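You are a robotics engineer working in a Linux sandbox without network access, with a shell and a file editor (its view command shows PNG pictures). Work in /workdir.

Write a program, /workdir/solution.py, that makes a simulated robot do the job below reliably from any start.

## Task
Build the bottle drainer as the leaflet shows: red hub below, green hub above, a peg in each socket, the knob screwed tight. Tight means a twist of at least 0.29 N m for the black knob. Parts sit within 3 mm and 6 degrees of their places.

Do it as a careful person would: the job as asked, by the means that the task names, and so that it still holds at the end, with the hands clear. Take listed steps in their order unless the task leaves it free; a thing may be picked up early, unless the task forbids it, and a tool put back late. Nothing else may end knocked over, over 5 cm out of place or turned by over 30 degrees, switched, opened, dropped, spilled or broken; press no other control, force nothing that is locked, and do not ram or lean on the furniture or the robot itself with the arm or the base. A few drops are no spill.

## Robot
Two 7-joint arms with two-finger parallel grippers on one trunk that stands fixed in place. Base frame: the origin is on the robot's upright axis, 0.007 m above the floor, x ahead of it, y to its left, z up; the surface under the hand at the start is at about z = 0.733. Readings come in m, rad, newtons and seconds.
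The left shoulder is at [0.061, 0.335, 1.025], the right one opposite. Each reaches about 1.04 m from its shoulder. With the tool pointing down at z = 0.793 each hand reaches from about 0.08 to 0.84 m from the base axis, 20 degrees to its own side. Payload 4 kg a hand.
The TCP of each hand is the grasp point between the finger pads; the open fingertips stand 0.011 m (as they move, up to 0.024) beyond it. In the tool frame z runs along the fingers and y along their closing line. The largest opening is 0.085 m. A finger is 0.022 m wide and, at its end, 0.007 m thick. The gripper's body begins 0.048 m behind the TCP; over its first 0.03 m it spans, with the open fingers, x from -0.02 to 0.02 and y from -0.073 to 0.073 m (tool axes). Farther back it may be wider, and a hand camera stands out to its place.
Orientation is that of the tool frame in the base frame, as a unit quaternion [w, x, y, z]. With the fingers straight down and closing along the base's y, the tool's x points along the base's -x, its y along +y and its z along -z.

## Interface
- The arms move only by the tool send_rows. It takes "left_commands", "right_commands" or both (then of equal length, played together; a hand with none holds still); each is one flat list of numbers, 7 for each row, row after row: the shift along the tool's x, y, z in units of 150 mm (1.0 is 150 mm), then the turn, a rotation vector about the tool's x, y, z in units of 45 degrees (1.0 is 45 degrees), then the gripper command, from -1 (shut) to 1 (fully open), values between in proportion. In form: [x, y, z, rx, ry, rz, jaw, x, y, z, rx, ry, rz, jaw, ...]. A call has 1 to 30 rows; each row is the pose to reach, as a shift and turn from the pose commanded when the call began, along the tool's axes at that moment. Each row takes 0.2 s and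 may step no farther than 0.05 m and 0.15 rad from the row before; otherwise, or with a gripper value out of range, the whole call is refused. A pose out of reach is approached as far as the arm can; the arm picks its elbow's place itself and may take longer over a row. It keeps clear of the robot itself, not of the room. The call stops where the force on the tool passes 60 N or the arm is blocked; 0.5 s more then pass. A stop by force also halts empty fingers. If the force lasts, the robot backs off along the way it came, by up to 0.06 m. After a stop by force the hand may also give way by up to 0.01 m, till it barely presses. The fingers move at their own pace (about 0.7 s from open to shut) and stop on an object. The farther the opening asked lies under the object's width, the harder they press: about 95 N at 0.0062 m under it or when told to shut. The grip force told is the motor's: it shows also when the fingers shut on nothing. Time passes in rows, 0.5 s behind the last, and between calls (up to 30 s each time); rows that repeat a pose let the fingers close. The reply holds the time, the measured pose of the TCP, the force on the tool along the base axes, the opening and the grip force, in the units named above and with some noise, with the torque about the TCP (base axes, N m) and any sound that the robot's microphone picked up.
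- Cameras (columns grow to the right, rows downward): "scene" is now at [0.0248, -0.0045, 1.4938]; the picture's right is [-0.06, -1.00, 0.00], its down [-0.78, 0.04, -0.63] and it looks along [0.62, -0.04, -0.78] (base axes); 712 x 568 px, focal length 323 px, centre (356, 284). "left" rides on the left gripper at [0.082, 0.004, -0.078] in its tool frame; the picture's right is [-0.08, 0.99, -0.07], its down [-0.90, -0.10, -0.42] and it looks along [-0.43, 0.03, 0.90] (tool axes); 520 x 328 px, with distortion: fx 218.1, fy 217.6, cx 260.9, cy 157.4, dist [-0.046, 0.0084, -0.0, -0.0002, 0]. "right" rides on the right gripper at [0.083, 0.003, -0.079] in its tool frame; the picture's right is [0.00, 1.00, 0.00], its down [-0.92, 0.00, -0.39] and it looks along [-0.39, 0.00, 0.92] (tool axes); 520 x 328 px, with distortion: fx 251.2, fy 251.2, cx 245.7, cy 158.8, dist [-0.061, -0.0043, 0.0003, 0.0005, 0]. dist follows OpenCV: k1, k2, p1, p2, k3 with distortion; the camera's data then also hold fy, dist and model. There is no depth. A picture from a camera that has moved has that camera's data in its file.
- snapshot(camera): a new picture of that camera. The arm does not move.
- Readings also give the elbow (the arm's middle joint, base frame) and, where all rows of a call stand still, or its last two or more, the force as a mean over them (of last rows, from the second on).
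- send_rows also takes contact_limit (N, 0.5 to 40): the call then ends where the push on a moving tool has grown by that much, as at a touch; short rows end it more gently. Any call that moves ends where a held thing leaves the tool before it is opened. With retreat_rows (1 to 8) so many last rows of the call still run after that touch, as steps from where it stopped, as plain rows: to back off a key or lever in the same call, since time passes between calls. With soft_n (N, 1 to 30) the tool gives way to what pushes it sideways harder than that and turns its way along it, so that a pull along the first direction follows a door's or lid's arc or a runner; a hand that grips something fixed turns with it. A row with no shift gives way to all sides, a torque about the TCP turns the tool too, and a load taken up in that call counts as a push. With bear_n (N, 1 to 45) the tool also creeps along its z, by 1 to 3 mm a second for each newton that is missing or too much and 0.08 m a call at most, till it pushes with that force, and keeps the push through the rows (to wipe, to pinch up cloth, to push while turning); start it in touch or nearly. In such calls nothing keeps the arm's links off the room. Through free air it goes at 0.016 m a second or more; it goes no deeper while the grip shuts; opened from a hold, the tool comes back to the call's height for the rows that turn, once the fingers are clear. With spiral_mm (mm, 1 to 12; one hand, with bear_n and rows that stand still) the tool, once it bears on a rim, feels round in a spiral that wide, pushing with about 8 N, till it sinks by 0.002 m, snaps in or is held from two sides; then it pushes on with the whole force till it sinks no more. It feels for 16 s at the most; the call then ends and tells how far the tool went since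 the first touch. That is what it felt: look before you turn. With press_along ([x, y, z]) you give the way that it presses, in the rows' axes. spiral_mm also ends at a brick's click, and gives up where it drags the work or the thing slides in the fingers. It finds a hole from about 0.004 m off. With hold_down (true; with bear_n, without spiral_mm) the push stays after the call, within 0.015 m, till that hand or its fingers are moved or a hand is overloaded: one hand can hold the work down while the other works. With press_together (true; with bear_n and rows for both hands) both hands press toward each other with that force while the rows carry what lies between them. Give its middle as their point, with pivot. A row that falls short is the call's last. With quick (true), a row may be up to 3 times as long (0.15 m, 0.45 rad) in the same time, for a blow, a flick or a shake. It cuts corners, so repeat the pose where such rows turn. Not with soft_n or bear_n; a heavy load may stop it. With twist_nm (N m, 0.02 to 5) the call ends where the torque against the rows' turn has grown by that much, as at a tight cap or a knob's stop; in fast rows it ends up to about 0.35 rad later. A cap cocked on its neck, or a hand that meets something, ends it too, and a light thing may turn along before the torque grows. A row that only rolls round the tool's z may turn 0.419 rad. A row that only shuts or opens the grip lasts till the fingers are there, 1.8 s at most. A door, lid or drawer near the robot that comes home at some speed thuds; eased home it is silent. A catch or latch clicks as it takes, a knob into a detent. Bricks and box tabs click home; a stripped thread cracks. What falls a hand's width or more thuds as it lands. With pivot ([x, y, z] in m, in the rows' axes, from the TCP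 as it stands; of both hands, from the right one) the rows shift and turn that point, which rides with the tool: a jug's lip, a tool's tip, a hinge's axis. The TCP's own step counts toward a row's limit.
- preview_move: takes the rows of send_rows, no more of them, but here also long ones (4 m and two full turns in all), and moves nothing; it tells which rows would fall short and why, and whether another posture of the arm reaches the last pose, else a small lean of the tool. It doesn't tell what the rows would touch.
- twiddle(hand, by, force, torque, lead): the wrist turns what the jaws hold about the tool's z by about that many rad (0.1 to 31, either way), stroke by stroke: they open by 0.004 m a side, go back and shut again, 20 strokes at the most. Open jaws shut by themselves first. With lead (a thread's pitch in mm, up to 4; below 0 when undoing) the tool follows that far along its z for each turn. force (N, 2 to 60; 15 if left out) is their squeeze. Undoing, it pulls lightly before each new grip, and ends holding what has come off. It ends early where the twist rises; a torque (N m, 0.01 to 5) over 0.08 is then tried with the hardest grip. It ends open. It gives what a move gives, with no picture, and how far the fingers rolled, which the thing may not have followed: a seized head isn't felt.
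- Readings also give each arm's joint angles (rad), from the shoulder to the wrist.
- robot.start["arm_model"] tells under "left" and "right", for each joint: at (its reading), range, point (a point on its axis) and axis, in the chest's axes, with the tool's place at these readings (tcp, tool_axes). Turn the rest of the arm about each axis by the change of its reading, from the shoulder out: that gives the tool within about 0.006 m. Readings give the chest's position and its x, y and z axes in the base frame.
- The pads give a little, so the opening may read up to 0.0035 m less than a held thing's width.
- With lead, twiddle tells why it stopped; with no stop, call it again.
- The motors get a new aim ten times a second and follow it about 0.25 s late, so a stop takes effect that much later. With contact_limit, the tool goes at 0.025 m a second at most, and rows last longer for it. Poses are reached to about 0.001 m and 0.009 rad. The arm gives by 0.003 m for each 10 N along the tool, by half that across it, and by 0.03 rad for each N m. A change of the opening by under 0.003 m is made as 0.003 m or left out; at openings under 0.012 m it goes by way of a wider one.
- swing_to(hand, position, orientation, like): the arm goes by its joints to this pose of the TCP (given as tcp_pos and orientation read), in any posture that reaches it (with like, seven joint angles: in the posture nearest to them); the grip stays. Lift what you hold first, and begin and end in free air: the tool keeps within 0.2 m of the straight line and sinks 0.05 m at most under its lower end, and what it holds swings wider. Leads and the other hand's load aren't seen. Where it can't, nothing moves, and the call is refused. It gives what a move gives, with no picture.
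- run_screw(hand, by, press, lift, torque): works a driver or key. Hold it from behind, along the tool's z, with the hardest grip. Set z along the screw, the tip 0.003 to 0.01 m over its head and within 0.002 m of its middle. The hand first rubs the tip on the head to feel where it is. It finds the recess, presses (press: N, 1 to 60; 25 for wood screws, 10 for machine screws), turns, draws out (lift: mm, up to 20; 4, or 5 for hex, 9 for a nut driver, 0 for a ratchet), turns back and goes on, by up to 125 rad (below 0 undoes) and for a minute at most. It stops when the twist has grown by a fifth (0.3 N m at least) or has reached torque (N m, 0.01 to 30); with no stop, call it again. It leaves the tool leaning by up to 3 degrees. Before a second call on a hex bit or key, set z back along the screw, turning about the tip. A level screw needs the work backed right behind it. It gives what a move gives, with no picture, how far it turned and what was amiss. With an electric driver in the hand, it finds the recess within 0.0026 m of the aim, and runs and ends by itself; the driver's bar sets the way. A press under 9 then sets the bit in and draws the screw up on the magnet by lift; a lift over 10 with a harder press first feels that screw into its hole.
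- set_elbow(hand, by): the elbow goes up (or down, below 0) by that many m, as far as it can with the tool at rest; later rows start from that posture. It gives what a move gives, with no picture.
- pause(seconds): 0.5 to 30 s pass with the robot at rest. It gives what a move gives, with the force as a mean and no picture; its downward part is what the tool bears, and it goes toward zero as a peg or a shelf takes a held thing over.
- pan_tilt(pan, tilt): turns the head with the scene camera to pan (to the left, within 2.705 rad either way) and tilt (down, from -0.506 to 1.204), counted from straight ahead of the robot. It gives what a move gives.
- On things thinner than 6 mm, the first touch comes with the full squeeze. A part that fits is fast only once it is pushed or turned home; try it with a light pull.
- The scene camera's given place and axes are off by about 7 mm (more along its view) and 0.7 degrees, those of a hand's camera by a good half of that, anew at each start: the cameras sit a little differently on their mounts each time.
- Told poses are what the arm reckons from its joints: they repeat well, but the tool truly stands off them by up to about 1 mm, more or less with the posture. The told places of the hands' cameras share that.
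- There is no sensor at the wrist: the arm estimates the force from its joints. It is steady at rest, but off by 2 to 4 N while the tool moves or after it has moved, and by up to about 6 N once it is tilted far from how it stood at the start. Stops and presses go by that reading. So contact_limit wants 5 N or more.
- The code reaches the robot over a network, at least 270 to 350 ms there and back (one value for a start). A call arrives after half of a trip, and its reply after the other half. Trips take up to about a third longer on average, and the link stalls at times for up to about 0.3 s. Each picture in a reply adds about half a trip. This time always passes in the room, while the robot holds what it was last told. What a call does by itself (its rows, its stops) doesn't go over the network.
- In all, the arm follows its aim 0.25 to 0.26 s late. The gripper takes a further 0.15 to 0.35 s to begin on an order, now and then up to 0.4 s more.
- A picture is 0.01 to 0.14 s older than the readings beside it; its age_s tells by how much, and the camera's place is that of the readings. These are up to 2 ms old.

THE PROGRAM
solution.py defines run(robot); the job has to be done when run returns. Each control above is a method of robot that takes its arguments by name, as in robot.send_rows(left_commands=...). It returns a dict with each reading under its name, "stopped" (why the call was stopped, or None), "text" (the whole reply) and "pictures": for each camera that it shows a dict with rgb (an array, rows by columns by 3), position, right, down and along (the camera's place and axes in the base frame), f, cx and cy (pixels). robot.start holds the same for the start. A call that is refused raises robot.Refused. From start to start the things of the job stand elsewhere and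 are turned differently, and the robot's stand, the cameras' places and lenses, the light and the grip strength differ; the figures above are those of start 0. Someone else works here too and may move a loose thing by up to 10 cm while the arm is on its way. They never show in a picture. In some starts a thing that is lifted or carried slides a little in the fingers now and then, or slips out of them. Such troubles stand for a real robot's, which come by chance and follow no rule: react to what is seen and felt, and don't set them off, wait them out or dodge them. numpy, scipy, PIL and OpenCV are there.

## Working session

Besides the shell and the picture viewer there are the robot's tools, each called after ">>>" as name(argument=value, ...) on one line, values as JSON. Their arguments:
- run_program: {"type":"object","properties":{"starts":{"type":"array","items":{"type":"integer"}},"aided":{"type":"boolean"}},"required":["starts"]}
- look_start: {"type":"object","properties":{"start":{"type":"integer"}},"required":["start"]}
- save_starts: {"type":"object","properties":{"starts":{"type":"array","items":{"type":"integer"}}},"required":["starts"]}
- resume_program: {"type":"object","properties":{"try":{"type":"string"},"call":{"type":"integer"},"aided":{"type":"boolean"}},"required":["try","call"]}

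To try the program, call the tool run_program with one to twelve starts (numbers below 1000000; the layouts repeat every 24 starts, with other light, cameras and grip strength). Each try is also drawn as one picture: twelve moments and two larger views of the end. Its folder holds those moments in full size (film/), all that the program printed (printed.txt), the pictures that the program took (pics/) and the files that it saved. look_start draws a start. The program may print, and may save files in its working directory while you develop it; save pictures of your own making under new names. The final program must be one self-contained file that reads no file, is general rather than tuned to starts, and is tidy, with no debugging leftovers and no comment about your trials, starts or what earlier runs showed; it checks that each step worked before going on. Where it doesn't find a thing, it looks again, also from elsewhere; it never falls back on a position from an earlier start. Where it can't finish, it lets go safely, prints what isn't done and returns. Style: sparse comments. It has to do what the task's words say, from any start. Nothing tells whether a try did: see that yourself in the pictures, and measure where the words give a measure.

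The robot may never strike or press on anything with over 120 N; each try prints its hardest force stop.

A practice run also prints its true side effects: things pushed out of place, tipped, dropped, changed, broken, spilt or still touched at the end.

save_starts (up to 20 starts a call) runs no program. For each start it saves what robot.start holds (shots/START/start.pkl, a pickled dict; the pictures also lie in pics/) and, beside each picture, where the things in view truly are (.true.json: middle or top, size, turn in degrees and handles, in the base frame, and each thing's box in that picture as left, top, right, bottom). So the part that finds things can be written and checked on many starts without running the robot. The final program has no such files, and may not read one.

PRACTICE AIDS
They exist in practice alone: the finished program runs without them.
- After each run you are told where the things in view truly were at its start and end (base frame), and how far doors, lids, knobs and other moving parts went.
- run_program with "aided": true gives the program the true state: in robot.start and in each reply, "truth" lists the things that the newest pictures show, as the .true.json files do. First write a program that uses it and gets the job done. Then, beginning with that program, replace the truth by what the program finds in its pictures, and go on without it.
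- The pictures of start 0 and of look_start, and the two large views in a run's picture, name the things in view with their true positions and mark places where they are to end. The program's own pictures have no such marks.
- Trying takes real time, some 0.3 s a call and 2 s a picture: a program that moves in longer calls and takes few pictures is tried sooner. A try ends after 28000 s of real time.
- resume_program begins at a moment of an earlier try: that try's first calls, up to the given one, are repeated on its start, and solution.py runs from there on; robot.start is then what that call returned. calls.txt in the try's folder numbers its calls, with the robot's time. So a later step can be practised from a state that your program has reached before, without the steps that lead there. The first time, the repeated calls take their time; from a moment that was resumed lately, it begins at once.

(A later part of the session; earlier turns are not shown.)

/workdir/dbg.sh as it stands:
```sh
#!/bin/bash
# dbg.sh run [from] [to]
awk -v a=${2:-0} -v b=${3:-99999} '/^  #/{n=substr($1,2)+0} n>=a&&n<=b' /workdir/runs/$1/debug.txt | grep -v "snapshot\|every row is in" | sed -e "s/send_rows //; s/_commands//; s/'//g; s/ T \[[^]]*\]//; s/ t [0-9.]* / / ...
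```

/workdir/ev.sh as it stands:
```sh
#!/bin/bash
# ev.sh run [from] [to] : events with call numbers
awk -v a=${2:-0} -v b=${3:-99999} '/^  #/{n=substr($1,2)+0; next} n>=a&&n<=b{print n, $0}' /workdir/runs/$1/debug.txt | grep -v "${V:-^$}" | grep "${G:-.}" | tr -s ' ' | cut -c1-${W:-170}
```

>>> run_program(starts=[127,128,129,130,131,132,133,134,135,136,137,139], aided=true)

```text
start 127: the program ran to its end; ended at 911 s after 470 calls; force stops 0; side effects: none; picture: runs/022_start127/film.png
truly, at the start (base frame, m): drainer base middle [0.462, -0.152, 0.853], turned -171.0 degrees; white peg middle [0.61, 0.069, 0.818], turned 43.0 degrees; white peg middle [0.659, 0.056, 0.818], turned 73.0 degrees; white peg middle [0.707, 0.043, 0.818], turned -74.0 degrees; white peg middle [0.598, 0.022, 0.818], turned 80.0 degrees; white peg middle [0.646, 0.009, 0.818], turned -41.0 degrees; white peg middle [0.695, -0.004, 0.818], turned -19.0 degrees; red hub middle [0.431, 0.088, 0.79], turned -66.0 degrees; white peg middle [0.504, -0.387, 0.818], turned -101.0 degrees; white peg middle [0.55, -0.367, 0.818], turned -82.0 degrees; white peg middle [0.596, -0.348, 0.818], turned 142.0 degrees; white peg middle [0.522, -0.431, 0.818], turned 119.0 degrees; white peg middle [0.568, -0.412, 0.818], turned -91.0 degrees; white peg middle [0.615, -0.392, 0.818], turned -2.0 degrees; green hub middle [0.354, -0.403, 0.79], turned -127.0 degrees; black knob middle [0.512, -0.548, 0.764], turned -176.0 degrees
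truly, at the end (base frame, m): drainer base middle [0.462, -0.152, 0.853], turned -171.0 degrees; white peg middle [0.393, -0.165, 0.84], turned -46.0 degrees; white peg middle [0.516, -0.106, 0.925], turned 82.0 degrees; white peg middle [0.396, -0.127, 0.925], turned -174.0 degrees; white peg middle [0.484, -0.084, 0.84], turned 60.0 degrees; white peg middle [0.474, -0.221, 0.925], turned -65.0 degrees; white peg middle [0.45, -0.082, 0.925], turned 13.0 degrees; red hub middle [0.462, -0.151, 0.82], turned -49.0 degrees; white peg middle [0.439, -0.218, 0.84], turned -60.0 degrees; white peg middle [0.529, -0.176, 0.925], turned -84.0 degrees; white peg middle [0.408, -0.197, 0.925], turned 156.0 degrees; white peg middle [0.531, -0.137, 0.84], turned 110.0 degrees; white peg middle [0.509, -0.205, 0.84], turned -112.0 degrees; white peg middle [0.415, -0.098, 0.84], turned 50.0 degrees; green hub middle [0.462, -0.151, 0.905], turned -110.0 degrees; black knob middle [0.462, -0.152, 0.965], turned 22.0 degrees
truly, parts that move: green mailer front wall turns from 90 (shut) to 0 (open) degrees: 0 at the start, 0 to 0 on the way, 0 at the end
The drainer is built and the knob is tight.

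calls 471 real 1006 cpu 59

start 128: the program ran to its end; ended at 1479 s after 763 calls; force stops 0; side effects: none; picture: runs/022_start128/film.png
truly, at the start (base frame, m): drainer base middle [0.598, -0.156, 0.853], turned -91.0 degrees; white peg middle [0.601, 0.098, 0.819], turned -126.0 degrees; white peg middle [0.645, 0.076, 0.819], turned -148.0 degrees; white peg middle [0.689, 0.054, 0.819], turned 86.0 degrees; white peg middle [0.58, 0.056, 0.819], turned -24.0 degrees; white peg middle [0.624, 0.034, 0.819], turned -10.0 degrees; white peg middle [0.668, 0.012, 0.819], turned -24.0 degrees; red hub middle [0.377, -0.327, 0.791], turned -149.0 degrees; white peg middle [0.497, -0.352, 0.819], turned -94.0 degrees; white peg middle [0.544, -0.366, 0.819], turned 162.0 degrees; white peg middle [0.591, -0.38, 0.819], turned -129.0 degrees; white peg middle [0.484, -0.397, 0.819], turned 110.0 degrees; white peg middle [0.531, -0.411, 0.819], turned -63.0 degrees; white peg middle [0.578, -0.425, 0.819], turned 3.0 degrees; green hub middle [0.393, -0.154, 0.791], turned -177.0 degrees; black knob middle [0.486, -0.489, 0.766], turned 52.0 degrees
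truly, at the end (base frame, m): drainer base middle [0.598, -0.158, 0.853], turned -104.0 degrees; white peg middle [0.644, -0.21, 0.84], turned -68.0 degrees; white peg middle [0.62, -0.092, 0.84], turned -151.0 degrees; white peg middle [0.618, -0.224, 0.924], turned -116.0 degrees; white peg middle [0.666, -0.144, 0.84], turned -87.0 degrees; white peg middle [0.53, -0.172, 0.84], turned -70.0 degrees; white peg middle [0.576, -0.224, 0.84], turned -10.0 degrees; red hub middle [0.598, -0.158, 0.821], turned -108.0 degrees; white peg middle [0.55, -0.208, 0.924], turned -52.0 degrees; white peg middle [0.646, -0.108, 0.924], turned -176.0 degrees; white peg middle [0.531, -0.142, 0.924], turned -95.0 degrees; white peg middle [0.665, -0.174, 0.924], turned 151.0 degrees; white peg middle [0.579, -0.091, 0.924], turned -31.0 degrees; white peg middle [0.552, -0.106, 0.84], turned 33.0 degrees; green hub middle [0.598, -0.158, 0.904], turned -104.0 degrees; black knob middle [0.598, -0.158, 0.962], turned -2.0 degrees
truly, parts that move: green mailer front wall turns from 90 (shut) to 0 (open) degrees: 0 at the start, 0 to 0 on the way, 0 at the end; green mailer right front ear turns from 90 (shut) to 0 (open) degrees: -0 at the start, -0 to -0 on the way, -0 at the end
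The drainer is built and the knob is tight.
SNAG the green hub isn't where it should be | BALKED green hub base [0. 0.] h 75.7 | SNAG the green hub isn't where it should be | SNAG the base isn't where it should be | BALKED peg green hub [0. 0.] h 27.8 | MEASURED d [ 0.1 -0.4 -0.1] r [ 0.   0.1 -0.2] | peg err [ 0 | SNAG the base isn't where it should be | MEASURED d [-2.9 -1.   6.7] r [ 0.3 -4.5 -0.1] | peg err [0. | BALKED peg green hub [0. 0.] h 27.9 | MEASURED d [-0.1  0.  -1.2] r [-0.   0.4 -0.1] | peg err [0. | BALKED peg green hub [0. 0.] h 28.2 | BALKED peg green hub [0.003 0.   ] h 27.3 | BALKED peg green hub [0. 0.] h 29.3 | MEASURED d [-0.2  0.7  0.1] r [-0.3  0.3 -0. ] | peg err [-0 | BALKED peg green hub [0. 0.] h 28.4 | BALKED peg green hub [0.003 0.   ] h 28.0 | BALKED peg green hub [-0.003  0.   ] h 27.9 | BALKED peg green hub [0.     0.0025] h 27.6
calls 764 real 1548 cpu 120

start 129: the program ran to its end; ended at 1069 s after 567 calls; force stops 0; side effects: none; picture: runs/022_start129/film.png
truly, at the start (base frame, m): drainer base middle [0.47, -0.026, 0.847], turned -160.0 degrees; white peg middle [0.554, 0.193, 0.813], turned 93.0 degrees; white peg middle [0.597, 0.215, 0.813], turned 3.0 degrees; white peg middle [0.64, 0.238, 0.813], turned 136.0 degrees; white peg middle [0.576, 0.152, 0.813], turned -118.0 degrees; white peg middle [0.619, 0.174, 0.813], turned 44.0 degrees; white peg middle [0.662, 0.197, 0.813], turned 42.0 degrees; red hub middle [0.362, -0.274, 0.786], turned -40.0 degrees; white peg middle [0.5, -0.315, 0.813], turned 78.0 degrees; white peg middle [0.547, -0.302, 0.813], turned 107.0 degrees; white peg middle [0.593, -0.289, 0.813], turned 105.0 degrees; white peg middle [0.512, -0.36, 0.813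], turned 42.0 degrees; white peg middle [0.559, -0.347, 0.813], turned 90.0 degrees; white peg middle [0.605, -0.334, 0.813], turned -102.0 degrees; green hub middle [0.386, 0.225, 0.786], turned -26.0 degrees; black knob middle [0.64, -0.428, 0.762], turned 169.0 degrees
truly, at the end (base frame, m): drainer base middle [0.491, -0.005, 0.847], turned -152.0 degrees; white peg middle [0.433, 0.031, 0.835], turned 84.0 degrees; white peg middle [0.493, 0.063, 0.835], turned 24.0 degrees; white peg middle [0.551, 0.027, 0.835], turned 144.0 degrees; white peg middle [0.558, -0.007, 0.917], turned -119.0 degrees; white peg middle [0.422, -0.001, 0.917], turned 13.0 degrees; white peg middle [0.43, -0.037, 0.835], turned -15.0 degrees; red hub middle [0.491, -0.005, 0.815], turned -152.0 degrees; white peg middle [0.488, -0.073, 0.835], turned 103.0 degrees; white peg middle [0.527, 0.053, 0.917], turned 173.0 degrees; white peg middle [0.454, -0.062, 0.917], turned -3.0 degrees; white peg middle [0.549, -0.042, 0.835], turned 66.0 degrees; white peg middle [0.459, 0.056, 0.917], turned 133.0 degrees; white peg middle [0.522, -0.065, 0.917], turned -80.0 degrees; green hub middle [0.49, -0.004, 0.897], turned -93.0 degrees; black knob middle [0.491, -0.005, 0.955], turned -144.0 degrees
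truly, parts that move: green mailer right front ear turns from 90 (shut) to 0 (open) degrees: -0 at the start, -0 to -0 on the way, -0 at the end; green mailer front wall turns from 90 (shut) to 0 (open) degrees: 0 at the start, 0 to 0 on the way, 0 at the end
The drainer is built and the knob is tight.
BALKED peg green hub [0. 0.] h -14.7 | MOVED drainer base [0.475, -0.025, 0.847] [0.488, -0.01, 0.8 | MEASURED d [-1.6  0.3  1.1] r [-0.2 -1.3  0.1] | peg err [ 0 | BALKED peg green hub [0. 0.] h 26.3 | MOVED drainer base [0.488, -0.01, 0.847] [0.491, -0.006, 0.8 | MEASURED d [-3.  -0.3  1.7] r [ 0.  -2.1 -0.1] | peg err [ 0
calls 568 real 1233 cpu 72

start 130: the program ran to its end; ended at 1063 s after 552 calls; force stops 0; side effects: none; picture: runs/022_start130/film.png
truly, at the start (base frame, m): drainer base middle [0.66, 0.093, 0.845], turned -19.0 degrees; white peg middle [0.613, 0.301, 0.811], turned -142.0 degrees; white peg middle [0.655, 0.325, 0.811], turned -78.0 degrees; white peg middle [0.698, 0.35, 0.811], turned -112.0 degrees; white peg middle [0.636, 0.26, 0.811], turned 19.0 degrees; white peg middle [0.679, 0.285, 0.811], turned -23.0 degrees; white peg middle [0.721, 0.309, 0.811], turned 53.0 degrees; red hub middle [0.535, -0.278, 0.783], turned 11.0 degrees; white peg middle [0.6, -0.147, 0.811], turned 38.0 degrees; white peg middle [0.646, -0.128, 0.811], turned -145.0 degrees; white peg middle [0.691, -0.108, 0.811], turned -82.0 degrees; white peg middle [0.619, -0.19, 0.811], turned 40.0 degrees; white peg middle [0.664, -0.171, 0.811], turned 41.0 degrees; white peg middle [0.709, -0.152, 0.811], turned 27.0 degrees; green hub middle [0.476, 0.117, 0.783], turned 160.0 degrees; black knob middle [0.847, -0.209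, 0.759], turned 14.0 degrees
truly, at the end (base frame, m): drainer base middle [0.623, 0.043, 0.845], turned -18.0 degrees; white peg middle [0.572, -0.003, 0.832], turned 178.0 degrees; white peg middle [0.579, 0.095, 0.915], turned -113.0 degrees; white peg middle [0.691, 0.055, 0.915], turned -88.0 degrees; white peg middle [0.609, 0.111, 0.832], turned 20.0 degrees; white peg middle [0.646, 0.107, 0.916], turned -42.0 degrees; white peg middle [0.556, 0.03, 0.915], turned 53.0 degrees; red hub middle [0.623, 0.043, 0.813], turned 102.0 degrees; white peg middle [0.689, 0.021, 0.832], turned 98.0 degrees; white peg middle [0.638, -0.025, 0.832], turned -177.0 degrees; white peg middle [0.6, -0.023, 0.915], turned -67.0 degrees; white peg middle [0.558, 0.065, 0.832], turned 63.0 degrees; white peg middle [0.668, -0.01, 0.915], turned 14.0 degrees; green hub middle [0.623, 0.042, 0.896], turned 160.0 degrees; black knob middle [0.623, 0.043, 0.954], turned -147.0 degrees; green mailer right front ear middle [0.487, 0.812, 0.743], turned to -0.0 degrees (shut 90.0, open 0.0)
truly, parts that move: green mailer right front ear turns from 90 (shut) to 0 (open) degrees: -0 at the start, -0 to -0 on the way, -0 at the end
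The drainer is built and the knob is tight.
MOVED drainer base [0.66, 0.093, 0.845] [0.62, 0.043, 0.845] | SNAG the base was moved while the robot looked at it | MEASURED d [-4.9 -0.5  6.2] r [ 0.1 -4.  -0.1] | peg err [-1
calls 553 real 1153 cpu 72

start 131: the program ran to its end; ended at 1007 s after 528 calls; force stops 0; side effects: none; picture: runs/022_start131/film.png
truly, at the start (base frame, m): drainer base middle [0.666, -0.011, 0.847], turned 0.0 degrees; white peg middle [0.599, 0.222, 0.814], turned -58.0 degrees; white peg middle [0.64, 0.199, 0.814], turned 180.0 degrees; white peg middle [0.68, 0.176, 0.814], turned -78.0 degrees; white peg middle [0.577, 0.184, 0.814], turned -77.0 degrees; white peg middle [0.617, 0.161, 0.814], turned -164.0 degrees; white peg middle [0.657, 0.137, 0.814], turned -52.0 degrees; red hub middle [0.487, -0.135, 0.788], turned -56.0 degrees; white peg middle [0.637, -0.181, 0.814], turned 61.0 degrees; white peg middle [0.683, -0.185, 0.814], turned 13.0 degrees; white peg middle [0.729, -0.189, 0.814], turned -71.0 degrees; white peg middle [0.633, -0.225, 0.814], turned 162.0 degrees; white peg middle [0.679, -0.229, 0.814], turned -49.0 degrees; white peg middle [0.725, -0.233, 0.814], turned -61.0 degrees; green hub middle [0.475, 0.265, 0.788], turned 110.0 degrees; black knob middle [0.808, -0.222, 0.765], turned 69.0 degrees
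truly, at the end (base frame, m): drainer base middle [0.668, -0.011, 0.847], turned 2.0 degrees; white peg middle [0.703, -0.067, 0.835], turned -101.0 degrees; white peg middle [0.603, -0.013, 0.835], turned 167.0 degrees; white peg middle [0.634, 0.044, 0.835], turned -73.0 degrees; white peg middle [0.734, -0.009, 0.835], turned -136.0 degrees; white peg middle [0.7, 0.046, 0.835], turned 160.0 degrees; white peg middle [0.638, -0.069, 0.835], turned -103.0 degrees; red hub middle [0.669, -0.011, 0.816], turned -58.0 degrees; white peg middle [0.723, -0.046, 0.913], turned 105.0 degrees; white peg middle [0.671, 0.054, 0.913], turned 6.0 degrees; white peg middle [0.61, -0.041, 0.913], turned 13.0 degrees; white peg middle [0.726, 0.019, 0.913], turned 144.0 degrees; white peg middle [0.666, -0.076, 0.913], turned -28.0 degrees; white peg middle [0.613, 0.024, 0.914], turned -5.0 degrees; green hub middle [0.668, -0.011, 0.895], turned 118.0 degrees; black knob middle [0.668, -0.011, 0.95], turned 79.0 degrees
truly, parts that move: green mailer right front ear turns from 90 (shut) to 0 (open) degrees: -0 at the start, -0 to -0 on the way, -0 at the end
The drainer is built and the knob is tight.
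BALKED peg green hub [0. 0.] h 24.3 | MEASURED d [ 0.2 -0.4 -0.6] r [ 0.1 -0.1 -0.2] | peg err [-0 | SNAG the knob doesn't go onto the stud
calls 529 real 1153 cpu 69

start 132: the program ran to its end; ended at 924 s after 474 calls; force stops 0; side effects: none; picture: runs/022_start132/film.png
truly, at the start (base frame, m): drainer base middle [0.66, 0.304, 0.85], turned -70.0 degrees; white peg middle [0.621, 0.486, 0.816], turned 114.0 degrees; white peg middle [0.668, 0.492, 0.816], turned 32.0 degrees; white peg middle [0.716, 0.498, 0.816], turned 87.0 degrees; white peg middle [0.626, 0.441, 0.816], turned 138.0 degrees; white peg middle [0.674, 0.447, 0.816], turned -167.0 degrees; white peg middle [0.722, 0.453, 0.816], turned 9.0 degrees; red hub middle [0.475, 0.44, 0.789], turned -174.0 degrees; white peg middle [0.668, 0.073, 0.816], turned -163.0 degrees; white peg middle [0.708, 0.046, 0.816], turned -85.0 degrees; white peg middle [0.748, 0.02, 0.816], turned -93.0 degrees; white peg middle [0.642, 0.034, 0.816], turned -37.0 degrees; white peg middle [0.683, 0.008, 0.816], turned 57.0 degrees; white peg middle [0.723, -0.019, 0.816], turned -135.0 degrees; green hub middle [0.48, 0.045, 0.789], turned 164.0 degrees; black knob middle [0.435, 0.168, 0.765], turned -25.0 degrees
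truly, at the end (base frame, m): drainer base middle [0.661, 0.304, 0.85], turned -68.0 degrees; white peg middle [0.62, 0.25, 0.837], turned 95.0 degrees; white peg middle [0.724, 0.33, 0.919], turned 104.0 degrees; white peg middle [0.715, 0.263, 0.919], turned -175.0 degrees; white peg middle [0.636, 0.367, 0.837], turned 176.0 degrees; white peg middle [0.671, 0.372, 0.919], turned -162.0 degrees; white peg middle [0.608, 0.346, 0.919], turned 26.0 degrees; red hub middle [0.662, 0.304, 0.818], turned 172.0 degrees; white peg middle [0.703, 0.358, 0.837], turned -113.0 degrees; white peg middle [0.594, 0.313, 0.837], turned 74.0 degrees; white peg middle [0.652, 0.237, 0.919], turned -140.0 degrees; white peg middle [0.729, 0.295, 0.837], turned -72.0 degrees; white peg middle [0.687, 0.241, 0.837], turned 48.0 degrees; white peg middle [0.599, 0.279, 0.919], turned -73.0 degrees; green hub middle [0.661, 0.304, 0.9], turned -68.0 degrees; black knob middle [0.661, 0.304, 0.957], turned -86.0 degrees
The drainer is built and the knob is tight.

calls 475 real 1073 cpu 56

start 133: the program ran to its end; ended at 1109 s after 552 calls; force stops 0; side effects: none; picture: runs/022_start133/film.png
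truly, at the start (base frame, m): drainer base middle [0.583, 0.094, 0.848], turned -84.0 degrees; white peg middle [0.637, 0.247, 0.814], turned -118.0 degrees; white peg middle [0.669, 0.283, 0.814], turned -73.0 degrees; white peg middle [0.702, 0.319, 0.814], turned -113.0 degrees; white peg middle [0.671, 0.216, 0.814], turned 8.0 degrees; white peg middle [0.704, 0.252, 0.814], turned 4.0 degrees; white peg middle [0.736, 0.288, 0.814], turned 6.0 degrees; red hub middle [0.484, 0.34, 0.787], turned 6.0 degrees; white peg middle [0.564, -0.195, 0.814], turned -77.0 degrees; white peg middle [0.602, -0.165, 0.814], turned 161.0 degrees; white peg middle [0.64, -0.136, 0.814], turned 18.0 degrees; white peg middle [0.592, -0.232, 0.814], turned -17.0 degrees; white peg middle [0.63, -0.202, 0.814], turned 21.0 degrees; white peg middle [0.668, -0.173, 0.814], turned 127.0 degrees; green hub middle [0.433, -0.163, 0.787], turned 141.0 degrees; black knob middle [0.603, -0.304, 0.762], turned 177.0 degrees
truly, at the end (base frame, m): drainer base middle [0.583, 0.094, 0.848], turned -84.0 degrees; white peg middle [0.576, 0.161, 0.835], turned -126.0 degrees; white peg middle [0.611, 0.156, 0.917], turned -94.0 degrees; white peg middle [0.623, 0.039, 0.917], turned -81.0 degrees; white peg middle [0.528, 0.054, 0.835], turned -32.0 degrees; white peg middle [0.555, 0.031, 0.917], turned 2.0 degrees; white peg middle [0.515, 0.087, 0.917], turned 70.0 degrees; red hub middle [0.583, 0.093, 0.816], turned -24.0 degrees; white peg middle [0.638, 0.133, 0.835], turned -46.0 degrees; white peg middle [0.651, 0.101, 0.917], turned 144.0 degrees; white peg middle [0.543, 0.149, 0.917], turned 111.0 degrees; white peg middle [0.645, 0.065, 0.835], turned -88.0 degrees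; white peg middle [0.59, 0.026, 0.835], turned 13.0 degrees; white peg middle [0.521, 0.121, 0.835], turned 158.0 degrees; green hub middle [0.583, 0.094, 0.898], turned 156.0 degrees; black knob middle [0.583, 0.094, 0.955], turned 80.0 degrees
truly, parts that move: green mailer right front ear turns from 90 (shut) to 0 (open) degrees: -0 at the start, -0 to -0 on the way, -0 at the end; green mailer front wall turns from 90 (shut) to 0 (open) degrees: 0 at the start, 0 to 0 on the way, 0 at the end; green mailer right inner wall turns from 90 (shut) to 0 (open) degrees: 0 at the start, 0 to 0 on the way, 0 at the end
The drainer is built and the knob is tight.
MEASURED d [-3.8  0.7  5.2] r [-0.2 -3.2  0.5] | peg err [ 0 | BALKED knob base  h 2.5 | SNAG the knob doesn't go onto the stud
calls 553 real 1241 cpu 67

start 134: the program ran to its end; ended at 615 s after 331 calls; force stops 0; side effects: none; picture: runs/022_start134/film.png
truly, at the start (base frame, m): drainer base middle [0.682, -0.075, 0.843], turned -2.0 degrees; white peg middle [0.608, 0.191, 0.811], turned -115.0 degrees; white peg middle [0.654, 0.192, 0.811], turned 134.0 degrees; white peg middle [0.701, 0.192, 0.811], turned -37.0 degrees; white peg middle [0.608, 0.146, 0.811], turned -103.0 degrees; white peg middle [0.655, 0.147, 0.811], turned 117.0 degrees; white peg middle [0.701, 0.147, 0.811], turned -65.0 degrees; red hub middle [0.487, 0.083, 0.785], turned -118.0 degrees; white peg middle [0.655, -0.227, 0.811], turned 65.0 degrees; white peg middle [0.695, -0.25, 0.811], turned -38.0 degrees; white peg middle [0.736, -0.273, 0.811], turned 142.0 degrees; white peg middle [0.633, -0.266, 0.811], turned 113.0 degrees; white peg middle [0.673, -0.289, 0.811], turned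 75.0 degrees; white peg middle [0.714, -0.312, 0.811], turned -155.0 degrees; green hub middle [0.538, -0.336, 0.785], turned 77.0 degrees; black knob middle [0.617, -0.388, 0.761], turned 172.0 degrees
truly, at the end (base frame, m): drainer base middle [0.711, -0.029, 0.843], turned -1.0 degrees; white peg middle [0.743, 0.028, 0.831], turned -105.0 degrees; white peg middle [0.654, 0.192, 0.811], turned 134.0 degrees; white peg middle [0.655, 0.147, 0.811], turned 117.0 degrees; white peg middle [0.701, 0.148, 0.811], turned -65.0 degrees; red hub middle [0.71, -0.029, 0.812], turned -120.0 degrees; white peg middle [0.743, -0.086, 0.831], turned 105.0 degrees; white peg middle [0.677, -0.086, 0.831], turned -78.0 degrees; white peg middle [0.736, -0.273, 0.811], turned 142.0 degrees; white peg middle [0.678, 0.028, 0.831], turned 162.0 degrees; white peg middle [0.714, -0.312, 0.811], turned -155.0 degrees; green hub middle [0.71, -0.029, 0.892], turned 116.0 degrees; black knob middle [0.617, -0.388, 0.761], turned 172.0 degrees; green mailer right front ear middle [0.491, 0.676, 0.746], turned to -0.0 degrees (shut 90.0, open 0.0)
truly, parts that move: green mailer right front ear turns from 90 (shut) to 0 (open) degrees: -0 at the start, -0 to -0 on the way, -0 at the end; green mailer right lid wing turns from 90 (shut) to 0 (open) degrees: 0 at the start, 0 to 0 on the way, 0 at the end
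Giving up: no way found to bring the peg to its place.
Not in place: knob, peg, peg, peg, peg, peg, peg.
MOVED drainer base [0.682, -0.075, 0.843] [0.723, -0.022, 0. | SNAG the base was moved while the robot looked at it | BALKED peg green hub [0. 0.] h 25.8 | MEASURED d [-0.1  0.5  0.5] r [ 0.1 -0.6  0.1] | peg err [ 0 | BALKED peg green hub [0. 0.] h 20.6 | MOVED drainer base [0.723, -0.022, 0.843] [0.716, -0.026, 0. | BALKED peg green hub [0.003 0.   ] h 17.8 | BALKED peg green hub [-0.003  0.   ] h 17.4 | DRAGGED False | SNAG no way found to bring the peg to its place | DRAGGED False | SNAG no way found to bring the peg to its place | DRAGGED False | SNAG no way found to bring the peg to its place | DRAGGED False | SNAG no way found to bring the peg to its place
calls 332 real 558 cpu 35

start 135: the program ran to its end; ended at 1503 s after 835 calls; force stops 0; side effects: none; picture: runs/022_start135/film.png
truly, at the start (base frame, m): drainer base middle [0.625, 0.043, 0.845], turned -111.0 degrees; white peg middle [0.576, 0.303, 0.81], turned 115.0 degrees; white peg middle [0.626, 0.303, 0.81], turned 165.0 degrees; white peg middle [0.676, 0.302, 0.81], turned -177.0 degrees; white peg middle [0.575, 0.255, 0.81], turned 132.0 degrees; white peg middle [0.625, 0.254, 0.81], turned 53.0 degrees; white peg middle [0.675, 0.254, 0.81], turned -34.0 degrees; red hub middle [0.419, 0.095, 0.782], turned 160.0 degrees; white peg middle [0.619, -0.176, 0.81], turned -1.0 degrees; white peg middle [0.643, -0.219, 0.81], turned -104.0 degrees; white peg middle [0.667, -0.263, 0.81], turned 98.0 degrees; white peg middle [0.577, -0.199, 0.81], turned 109.0 degrees; white peg middle [0.601, -0.243, 0.81], turned -137.0 degrees; white peg middle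 [0.625, -0.287, 0.81], turned -117.0 degrees; green hub middle [0.43, -0.328, 0.782], turned -127.0 degrees; black knob middle [0.61, -0.365, 0.757], turned 66.0 degrees
truly, at the end (base frame, m): drainer base middle [0.623, 0.044, 0.845], turned -112.0 degrees; white peg middle [0.693, 0.053, 0.832], turned 124.0 degrees; white peg middle [0.553, 0.034, 0.832], turned 124.0 degrees; white peg middle [0.679, 0.087, 0.917], turned 176.0 degrees; white peg middle [0.667, -0.012, 0.832], turned 85.0 degrees; white peg middle [0.65, 0.109, 0.832], turned 53.0 degrees; white peg middle [0.58, 0.1, 0.832], turned -37.0 degrees; red hub middle [0.623, 0.044, 0.812], turned 128.0 degrees; white peg middle [0.596, -0.022, 0.832], turned -14.0 degrees; white peg middle [0.567, 0.0, 0.917], turned -100.0 degrees; white peg middle [0.633, -0.026, 0.917], turned 140.0 degrees; white peg middle [0.689, 0.017, 0.917], turned 173.0 degrees; white peg middle [0.613, 0.114, 0.917], turned -67.0 degrees; white peg middle [0.557, 0.07, 0.917], turned -86.0 degrees; green hub middle [0.623, 0.044, 0.897], turned -112.0 degrees; black knob middle [0.623, 0.044, 0.957], turned 84.0 degrees
truly, parts that move: green mailer right front ear turns from 90 (shut) to 0 (open) degrees: -0 at the start, -0 to -0 on the way, -0 at the end
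The drainer is built and the knob is tight.
BALKED knob base  h 2.2
calls 836 real 1946 cpu 87

start 136: the program ran to its end; ended at 1033 s after 539 calls; force stops 0; side effects: none; picture: runs/022_start136/film.png
truly, at the start (base frame, m): drainer base middle [0.523, 0.172, 0.829], turned 119.0 degrees; white peg middle [0.485, 0.42, 0.797], turned 51.0 degrees; white peg middle [0.531, 0.421, 0.797], turned 62.0 degrees; white peg middle [0.577, 0.422, 0.797], turned 161.0 degrees; white peg middle [0.485, 0.376, 0.797], turned 163.0 degrees; white peg middle [0.532, 0.376, 0.797], turned 171.0 degrees; white peg middle [0.578, 0.377, 0.797], turned -70.0 degrees; red hub middle [0.43, -0.134, 0.771], turned 164.0 degrees; white peg middle [0.529, 0.004, 0.797], turned -69.0 degrees; white peg middle [0.576, 0.005, 0.797], turned -23.0 degrees; white peg middle [0.622, 0.006, 0.797], turned -56.0 degrees; white peg middle [0.53, -0.04, 0.797], turned -107.0 degrees; white peg middle [0.577, -0.039, 0.797], turned -14.0 degrees; white peg middle [0.623, -0.038, 0.797], turned -51.0 degrees; green hub middle [0.323, 0.457, 0.771], turned 117.0 degrees; black knob middle [0.563, -0.106, 0.747], turned -31.0 degrees
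truly, at the end (base frame, m): drainer base middle [0.523, 0.172, 0.829], turned 104.0 degrees; white peg middle [0.569, 0.125, 0.896], turned 149.0 degrees; white peg middle [0.476, 0.126, 0.817], turned 1.0 degrees; white peg middle [0.571, 0.217, 0.817], turned 125.0 degrees; white peg middle [0.587, 0.188, 0.896], turned 56.0 degrees; white peg middle [0.508, 0.236, 0.817], turned 167.0 degrees; white peg middle [0.587, 0.153, 0.817], turned 179.0 degrees; red hub middle [0.524, 0.172, 0.799], turned -136.0 degrees; white peg middle [0.539, 0.108, 0.817], turned -83.0 degrees; white peg middle [0.542, 0.235, 0.896], turned -8.0 degrees; white peg middle [0.505, 0.11, 0.896], turned -60.0 degrees; white peg middle [0.461, 0.19, 0.817], turned -132.0 degrees; white peg middle [0.478, 0.22, 0.896], turned -4.0 degrees; white peg middle [0.46, 0.157, 0.896], turned -29.0 degrees; green hub middle [0.523, 0.172, 0.878], turned 44.0 degrees; black knob middle [0.523, 0.172, 0.933], turned 161.0 degrees
truly, parts that move: green mailer right inner wall turns from 90 (shut) to 0 (open) degrees: 0 at the start, 0 to 0 on the way, 0 at the end
The drainer is built and the knob is tight.
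BALKED green hub base [0. 0.] h 74.7 | BALKED green hub base [0. 0.] h 74.7 | MEASURED d [ 1.9 -0.6 -0.8] r [ 0.1  1.2 -0.1] | peg err [-0 | SNAG the base isn't where it should be
calls 540 real 1138 cpu 76

start 137: the program ran to its end; ended at 1115 s after 535 calls; force stops 0; side effects: none; picture: runs/022_start137/film.png
truly, at the start (base frame, m): drainer base middle [0.622, 0.108, 0.842], turned -149.0 degrees; white peg middle [0.483, 0.368, 0.808], turned -62.0 degrees; white peg middle [0.53, 0.379, 0.808], turned -160.0 degrees; white peg middle [0.577, 0.389, 0.808], turned 92.0 degrees; white peg middle [0.493, 0.323, 0.808], turned 129.0 degrees; white peg middle [0.54, 0.334, 0.808], turned 126.0 degrees; white peg middle [0.587, 0.344, 0.808], turned -30.0 degrees; red hub middle [0.455, -0.112, 0.781], turned -92.0 degrees; white peg middle [0.672, -0.028, 0.808], turned -29.0 degrees; white peg middle [0.72, -0.033, 0.808], turned 167.0 degrees; white peg middle [0.767, -0.039, 0.808], turned -80.0 degrees; white peg middle [0.667, -0.073, 0.808], turned 165.0 degrees; white peg middle [0.714, -0.079, 0.808], turned 62.0 degrees; white peg middle [0.762, -0.085, 0.808], turned 131.0 degrees; green hub middle [0.425, 0.041, 0.781], turned -49.0 degrees; black knob middle [0.596, -0.211, 0.757], turned -165.0 degrees
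truly, at the end (base frame, m): drainer base middle [0.621, 0.107, 0.842], turned -148.0 degrees; white peg middle [0.654, 0.167, 0.91], turned -54.0 degrees; white peg middle [0.689, 0.109, 0.91], turned -115.0 degrees; white peg middle [0.618, 0.175, 0.829], turned 78.0 degrees; white peg middle [0.554, 0.105, 0.911], turned 108.0 degrees; white peg middle [0.589, 0.047, 0.91], turned 143.0 degrees; white peg middle [0.565, 0.07, 0.829], turned -65.0 degrees; red hub middle [0.622, 0.107, 0.81], turned -27.0 degrees; white peg middle [0.678, 0.144, 0.829], turned -65.0 degrees; white peg middle [0.625, 0.04, 0.829], turned 135.0 degrees; white peg middle [0.586, 0.165, 0.91], turned -43.0 degrees; white peg middle [0.682, 0.076, 0.829], turned 89.0 degrees; white peg middle [0.562, 0.138, 0.829], turned 126.0 degrees; white peg middle [0.657, 0.049, 0.91], turned 137.0 degrees; green hub middle [0.622, 0.107, 0.891], turned 32.0 degrees; black knob middle [0.621, 0.107, 0.948], turned -46.0 degrees
truly, parts that move: green mailer right inner wall turns from 90 (shut) to 0 (open) degrees: 0 at the start, 0 to 0 on the way, 0 at the end; green mailer right wall top turns from 90 (shut) to 0 (open) degrees: 0 at the start, 0 to 0 on the way, 0 at the end; green mailer right outer wall turns from 90 (shut) to 0 (open) degrees: 0 at the start, 0 to 0 on the way, 0 at the end; green mailer right front ear turns from 90 (shut) to 0 (open) degrees: -0 at the start, -0 to -0 on the way, -0 at the end
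The drainer is built and the knob is tight.
MEASURED d [-4.9 -0.1  3.7] r [ 0.1 -3.2  0.1] | peg err [-0 | SNAG the knob doesn't go onto the stud
calls 536 real 1194 cpu 68

start 139: the program ran to its end; ended at 934 s after 467 calls; force stops 0; side effects: none; picture: runs/022_start139/film.png
truly, at the start (base frame, m): drainer base middle [0.558, 0.168, 0.84], turned -150.0 degrees; white peg middle [0.559, 0.434, 0.806], turned -153.0 degrees; white peg middle [0.605, 0.448, 0.806], turned 70.0 degrees; white peg middle [0.651, 0.461, 0.806], turned 6.0 degrees; white peg middle [0.572, 0.39, 0.806], turned -91.0 degrees; white peg middle [0.618, 0.403, 0.806], turned 124.0 degrees; white peg middle [0.664, 0.417, 0.806], turned -14.0 degrees; red hub middle [0.396, 0.484, 0.78], turned -111.0 degrees; white peg middle [0.6, 0.015, 0.806], turned -77.0 degrees; white peg middle [0.646, 0.005, 0.806], turned -115.0 degrees; white peg middle [0.693, -0.006, 0.806], turned -110.0 degrees; white peg middle [0.589, -0.029, 0.806], turned 142.0 degrees; white peg middle [0.636, -0.04, 0.806], turned 152.0 degrees; white peg middle [0.683, -0.051, 0.806], turned -93.0 degrees; green hub middle [0.495, -0.053, 0.78], turned -2.0 degrees; black knob middle [0.908, 0.034, 0.755], turned 150.0 degrees
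truly, at the end (base frame, m): drainer base middle [0.559, 0.167, 0.84], turned -149.0 degrees; white peg middle [0.561, 0.1, 0.827], turned 173.0 degrees; white peg middle [0.591, 0.227, 0.909], turned 77.0 degrees; white peg middle [0.527, 0.108, 0.909], turned -37.0 degrees; white peg middle [0.557, 0.235, 0.827], turned -73.0 degrees; white peg middle [0.594, 0.109, 0.909], turned 57.0 degrees; white peg middle [0.524, 0.225, 0.909], turned -16.0 degrees; red hub middle [0.559, 0.167, 0.808], turned -149.0 degrees; white peg middle [0.618, 0.135, 0.827], turned -44.0 degrees; white peg middle [0.501, 0.132, 0.827], turned -53.0 degrees; white peg middle [0.491, 0.166, 0.909], turned -41.0 degrees; white peg middle [0.617, 0.203, 0.827], turned 169.0 degrees; white peg middle [0.499, 0.2, 0.827], turned 136.0 degrees; white peg middle [0.627, 0.169, 0.909], turned -80.0 degrees; green hub middle [0.559, 0.167, 0.89], turned 31.0 degrees; black knob middle [0.559, 0.167, 0.947], turned -154.0 degrees
The drainer is built and the knob is tight.
BALKED knob base  h 3.0
calls 468 real 1029 cpu 54
```

```bash
cd /workdir && G="GRASP green" ./ev.sh 022_start128 | head -3;  W=150 ./ev.sh 022_start128 180 330 | sed 's/-0\. /0 /g; s/0\. /0 /g' | head -70
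```

```text
193 GRASP green hub right
233 GRASP green hub left
180 HOLD phi 10 ag 0.46 vis 0.71 d [-0.2 -0.1 -0.2] r [ 0 0 -0.] | peg err [-0.7 0.9 1.3] tilt 40.5/40
180 TRACK base True ag 0.80 vis 0.81 d [-0.7 -0.2 0.2] r [0 0 0.] | red hub err [-0.7 0.7 0 ] tilt 0.5/0 dyaw 0.4
183 INSERTED peg red hub [0 0.] h 0.2
186 TRACK base True ag 0.79 vis 0.88 d [0.2 0.1 0.2] r [ 0 0 -0.1] | peg err [-0.5 0.8 0 ] tilt 42.9/42
186 CONFIRM ag 0.87 vis 0.78 h 0.1 | peg err [-0.3 0.8 0.3] tilt 42.6/42
190 TRACK base True ag 0.76 vis 0.93 d [-0.3 0 0.1] r [ 0 0 -0.] | base err [-0.7 0.7 0.1] tilt 0.0/0 dyaw 0.1
193 GRASP green hub right
194 TRACK green hub True ag 0.85 vis 1.00 d [-0.5 -0.3 0.2] r [0 0 -0.1] | green hub err [-0.3 0.5 0.4] tilt 0.0/0 dyaw 0.0
197 TRACK green hub True ag 0.85 vis 1.93 d [ 0.1 -0.4 0.5] r [0 0 0.] | green hub err [-0.2 0.1 0.9] tilt 0.0/0 dyaw 0.0
200 HOLD phi 15 ag 0.59 vis 0.72 d [ 0.8 0 -0.8] r [-0.1 0.4 -0.1] | green hub err [ 0.8 -0.7 1.3] tilt 0.4/0 dyaw 0.1
203 SNAG the green hub has slipped from the fingers
203 SNAG the green hub isn't where it should be
206 SEARCH green hub 0.00 None
206 FIND green hub 1 0.26 green hub err [299. 35.8 117.8] tilt 0.9/118 dyaw 5.7
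209 SEARCH green hub 0.00 None
209 FIND green hub 2 0.68 green hub err [0.2 0.2 1.9] tilt 117.1/118 dyaw 22.1
215 SEARCH green hub 0.00 None
215 FIND green hub 3 0.74 green hub err [0.4 0.5 1.3] tilt 117.5/118 dyaw 21.3
215 LOCATED None False green hub err [0.4 0.5 1.3] tilt 117.5/118 dyaw 21.3
219 TRACK base True ag 0.76 vis 0.81 d [ 0.7 -0.7 0.1] r [ 0 0 -0.1] | base err [-0.1 0 0.3] tilt 0.0/0 dyaw 0.0
233 GRASP green hub left
234 TRACK green hub True ag 0.80 vis 1.00 d [-1.2 -0.7 -0.1] r [ 0 0 0.1] | green hub err [-0.7 -0.3 1.3] tilt 117.5/118 dyaw 21.4
237 TRACK green hub True ag 0.77 vis 1.72 d [ 0.7 0.2 -0.4] r [ 0 0 0.1] | green hub err [0 -0.2 0.8] tilt 117.5/118 dyaw 21.5
240 HOLD phi -70 ag 0.60 vis 0.49 d [ 0.3 0.2 -0.4] r [ 0 -0.4 -0.1] | green hub err [-1.2 1. -0.3] tilt 117.7/118 dyaw 21.3
243 HOLD phi -70 ag 0.72 vis 0.49 d [ 0.2 -0.2 0.1] r [0 0.1 0.1] | green hub err [-0.6 1. 1.3] tilt 0.3/0 dyaw 1.0
243 TRACK base True ag 0.44 vis 0.11 d [0 0 0.] r [0 0 0.] | base err [-0.1 0 0.3] tilt 0.0/0 dyaw -1.1
247 BALKED green hub base [0 0.] h 75.7
249 HOLD phi -71 ag 0.57 vis 0.42 d [-0.7 0.1 0.8] r [ 0 -0.7 0 ] | green hub err [-0.2 1.8 1.3] tilt 0.9/1 dyaw 15.0
249 TRACK base True ag 0.16 vis 0.09 d [0 0 0.] r [0 0 0.] | base err [0.9 1. 0.3] tilt 0.0/0 dyaw 13.9
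253 INSERTED green hub base [0 0.] h 4.4
256 TRACK base False ag 0.28 vis 0.78 d [0 0 0.] r [0 0 0.] | green hub err [-0.1 1. 0.3] tilt 0.0/0 dyaw 13.9
267 SNAG the green hub isn't where it should be
270 SEARCH green hub 0.00 None
270 FIND green hub 1 0.62 green hub err [-0.6 0.7 -0.1] tilt 0.8/0 dyaw 4.0
276 SEARCH green hub 0.00 None
276 FIND green hub 3 0.62 green hub err [-0.3 0.9 -0.3] tilt 0.5/0 dyaw 4.6
276 LOCATED base True green hub err [-0.3 0.9 -0.3] tilt 0.5/0 dyaw 4.6
277 SEARCH base 0.60 base err [ 0 0.7 -0.2] tilt 0.0/0 dyaw -5.2
280 GRASP peg right
281 TRACK block True ag 0.80 vis 0.77 d [0 0.2 0 ] r [ 0 0 -0.2] | peg err [ 0.3 0.7 -0.1] tilt 0.0/0
284 TRACK block True ag 0.82 vis 1.47 d [-0.6 0.4 0.2] r [0 0 -0.] | peg err [-0.3 1.1 0.1] tilt 0.0/0
287 HOLD phi 50 ag 0.86 vis 0.81 d [-0.3 -0.2 -0.2] r [ 0.1 0 -0.1] | peg err [-0.8 0.3 0.4] tilt 0.2/0
290 HOLD phi 50 ag 0.82 vis 0.81 d [ 0 0 -0.] r [0 0 0.] | peg err [-0.4 0.6 0.5] tilt 39.5/40
290 TRACK base False ag 0.25 vis 0.36 d [0 0 0.] r [0 0 0.] | green hub err [-0.3 0.9 -0.3] tilt 0.5/0 dyaw 4.6
290 SNAG the base isn't where it should be
293 SEARCH base 0.56 base err [-0.1 0.5 -0.1] tilt 0.0/0 dyaw -5.2
293 FIND base 1 0.56 base err [-0.1 0.5 -0.1] tilt 0.0/0 dyaw -5.2
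299 SEARCH base 0.56 base err [ 0.4 0.8 -0.3] tilt 0.0/0 dyaw -5.2
299 FIND base 3 0.56 base err [ 0.4 0.8 -0.3] tilt 0.0/0 dyaw -5.2
299 LOCATED None False base err [ 0.4 0.8 -0.3] tilt 0.0/0 dyaw -5.2
304 HOLD phi 50 ag 0.76 vis 0.83 d [-0.1 0.1 0 ] r [0 0 0.] | peg err [ 0.7 -0.3 1.4] tilt 0.4/0
304 TRACK block True ag 0.77 vis 0.95 d [ 0.2 -0.3 0.3] r [ 0 0 -0.] | block at [ 0.5377 -0.3882 0.7692] tilt 0.0
307 INSERTED peg block [0 0.] h 0.1
316 GRASP peg left
317 TRACK block True ag 0.78 vis 0.83 d [-0.9 0.6 -0.6] r [0 0 0.1] | peg err [-0.7 0.8 0.1] tilt 0.0/0
320 TRACK block True ag 0.79 vis 1.41 d [ 0.7 -0.5 -0.6] r [0 0 -0.] | peg err [ 0.1 0.3 -0.5] tilt 0.0/0
323 HOLD phi 50 ag 0.78 vis 0.82 d [-0.2 -0.4 -0.3] r [ 0.1 0 -0.1] | peg err [0 1. 0.] tilt 0.1/0
326 HOLD phi 50 ag 0.83 vis 0.80 d [ 0 -0.1 0.1] r [ 0 0 -0.] | peg err [0.2 0.2 0.6] tilt 39.5/39
326 TRACK base True ag 0.66 vis 0.14 d [0 0 0.] r [0 0 0.] | green hub err [-0.9 0.9 -0.9] tilt 0.5/0 dyaw -14.5
330 BALKED peg green hub [0 0.] h 27.8
```

```bash
cd /workdir && W=170 ./dbg.sh 022_start128 243 254; G="green hub\|SNAG" W=150 ./ev.sh 022_start136 150 260 | head -30
```

```text
HOLD  phi -70 ag 0.72 vis 0.49 d [ 0.2 -0.2  0.1] r [-0.   0.1  0.1] | green hub err [-0.6  1.   1.3] tilt 0.3/0 dyaw 1.0
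TRACK base True ag 0.44 vis 0.11 d [0. 0. 0.] r [0. 0. 0.] | base err [-0.1  0.   0.3] tilt 0.0/0 dyaw -1.1
  #244 {left: 1,contact_limit: 12} p [0.5957,-0.1492,1.0393] F [0.8,0.4,-5.7] w 0.0455 71.7 
  #245 {left: 1,contact_limit: 12} p [0.5964,-0.1485,1.0297] F [-0.3,0.9,-5.6] w 0.0455 72.3 
  #246 {left: 11,contact_limit: 8} p [0.5966,-0.1481,1.0041] F [0.0,1.3,-4.8] w 0.0445 65.2 ["stopped in row 4 (left hand): TOUCH
  #247 {left: 9,contact_limit: 8} p [0.5974,-0.1477,1.0041] F [0.1,3.7,-3.7] w 0.0439 63.6 ["stopped in row 2 (left hand): TOUCH
BALKED green hub base [0. 0.] h 75.7
  #248 {left: 3} p [0.5952,-0.1502,1.0443] F [0.6,-0.1,-6.9] w 0.0411 73.5 
HOLD  phi -71 ag 0.57 vis 0.42 d [-0.7  0.1  0.8] r [ 0.  -0.7 -0. ] | green hub err [-0.2  1.8  1.3] tilt 0.9/1 dyaw 15.0
TRACK base True ag 0.16 vis 0.09 d [0. 0. 0.] r [0. 0. 0.] | base err [0.9 1.  0.3] tilt 0.0/0 dyaw 13.9
  #250 {left: 1,contact_limit: 12} p [0.5957,-0.1476,1.0408] F [0.0,-0.6,-6.3] w 0.0411 73.5 
  #251 {left: 1,contact_limit: 12} p [0.5959,-0.1487,1.0308] F [0.4,0.7,-6.4] w 0.0411 74.1 
  #252 {left: 11,contact_limit: 8} p [0.5958,-0.149,0.9336] F [-0.2,-0.2,-3.9] w 0.0411 73.7 ["stopped in row 11 (left hand): TOUCH
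  #253 {left: 1,contact_limit: 8} p [0.5959,-0.149,0.9336] F [-1.3,-2.3,-4.3] w 0.0411 73.8 ["stopped in row 1 (left hand): TOUCH
INSERTED green hub base [0. 0.] h 4.4
  #254 {left: 1} p [0.5963,-0.1473,0.9335] F [1.2,1.6,-5.7] w 0.0723 0.1 
192 GRASP green hub left
193 TRACK green hub True ag 0.83 vis 1.00 d [ 0.6 -0.2 0.3] r [-0. -0. 0.] | green hub err [ 0.8 -0.6 -0.5] tilt 0.0/0 dyaw -0.5
196 TRACK green hub True ag 0.84 vis 1.95 d [ 0.4 -0.4 0.7] r [-0. -0. 0.] | green hub err [ 1.2 -1. 0.2] tilt 0.0/0 dyaw -0.5
199 HOLD phi 15 ag 0.85 vis 0.71 d [ 0.6 -0.2 -0.6] r [0.1 0.2 0. ] | green hub err [ 1.6 -0.6 0.8] tilt 0.3/0 dyaw 0.5
202 HOLD phi 12 ag 0.75 vis 0.71 d [-2.1 0.1 3.4] r [ 0.1 -3.5 0.2] | green hub err [-0.1 -1.8 1.3] tilt 3.4/3 dyaw 0.1
206 BALKED green hub base [0. 0.] h 74.7
208 HOLD phi 12 ag 0.75 vis 0.71 d [ 0. -0.1 0. ] r [ 0. -0. -0.] | green hub err [-0.5 -1.2 1.4] tilt 0.6/1 dyaw 0.1
212 BALKED green hub base [0. 0.] h 74.7
214 HOLD phi 12 ag 0.82 vis 0.70 d [-0. 0. 0.] r [-0. -0. 0.] | green hub err [-0.7 -1.7 0.7] tilt 0.3/1 dyaw -0.4
217 INSERTED green hub base [0.003 0. ] h 1.0
220 TRACK base True ag 0.78 vis 0.96 d [-0.4 0. 0. ] r [ 0. -0. -0.3] | green hub err [ 0.2 -0.3 -0.5] tilt 0.0/0 dyaw 0.3
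220 CONFIRM ag 0.86 vis 0.99 h 0.7 | green hub err [ 0.1 -0.8 0.2] tilt 0.1/0 dyaw 0.3
235 TRACK base True ag 0.81 vis 0.42 d [ 0.1 -0.2 0. ] r [-0. -0. 0.] | green hub err [ 0.2 -1.1 0.2] tilt 0.1/0 dyaw 0.1
238 INSERTED peg green hub [0. 0.] h -0.2
```

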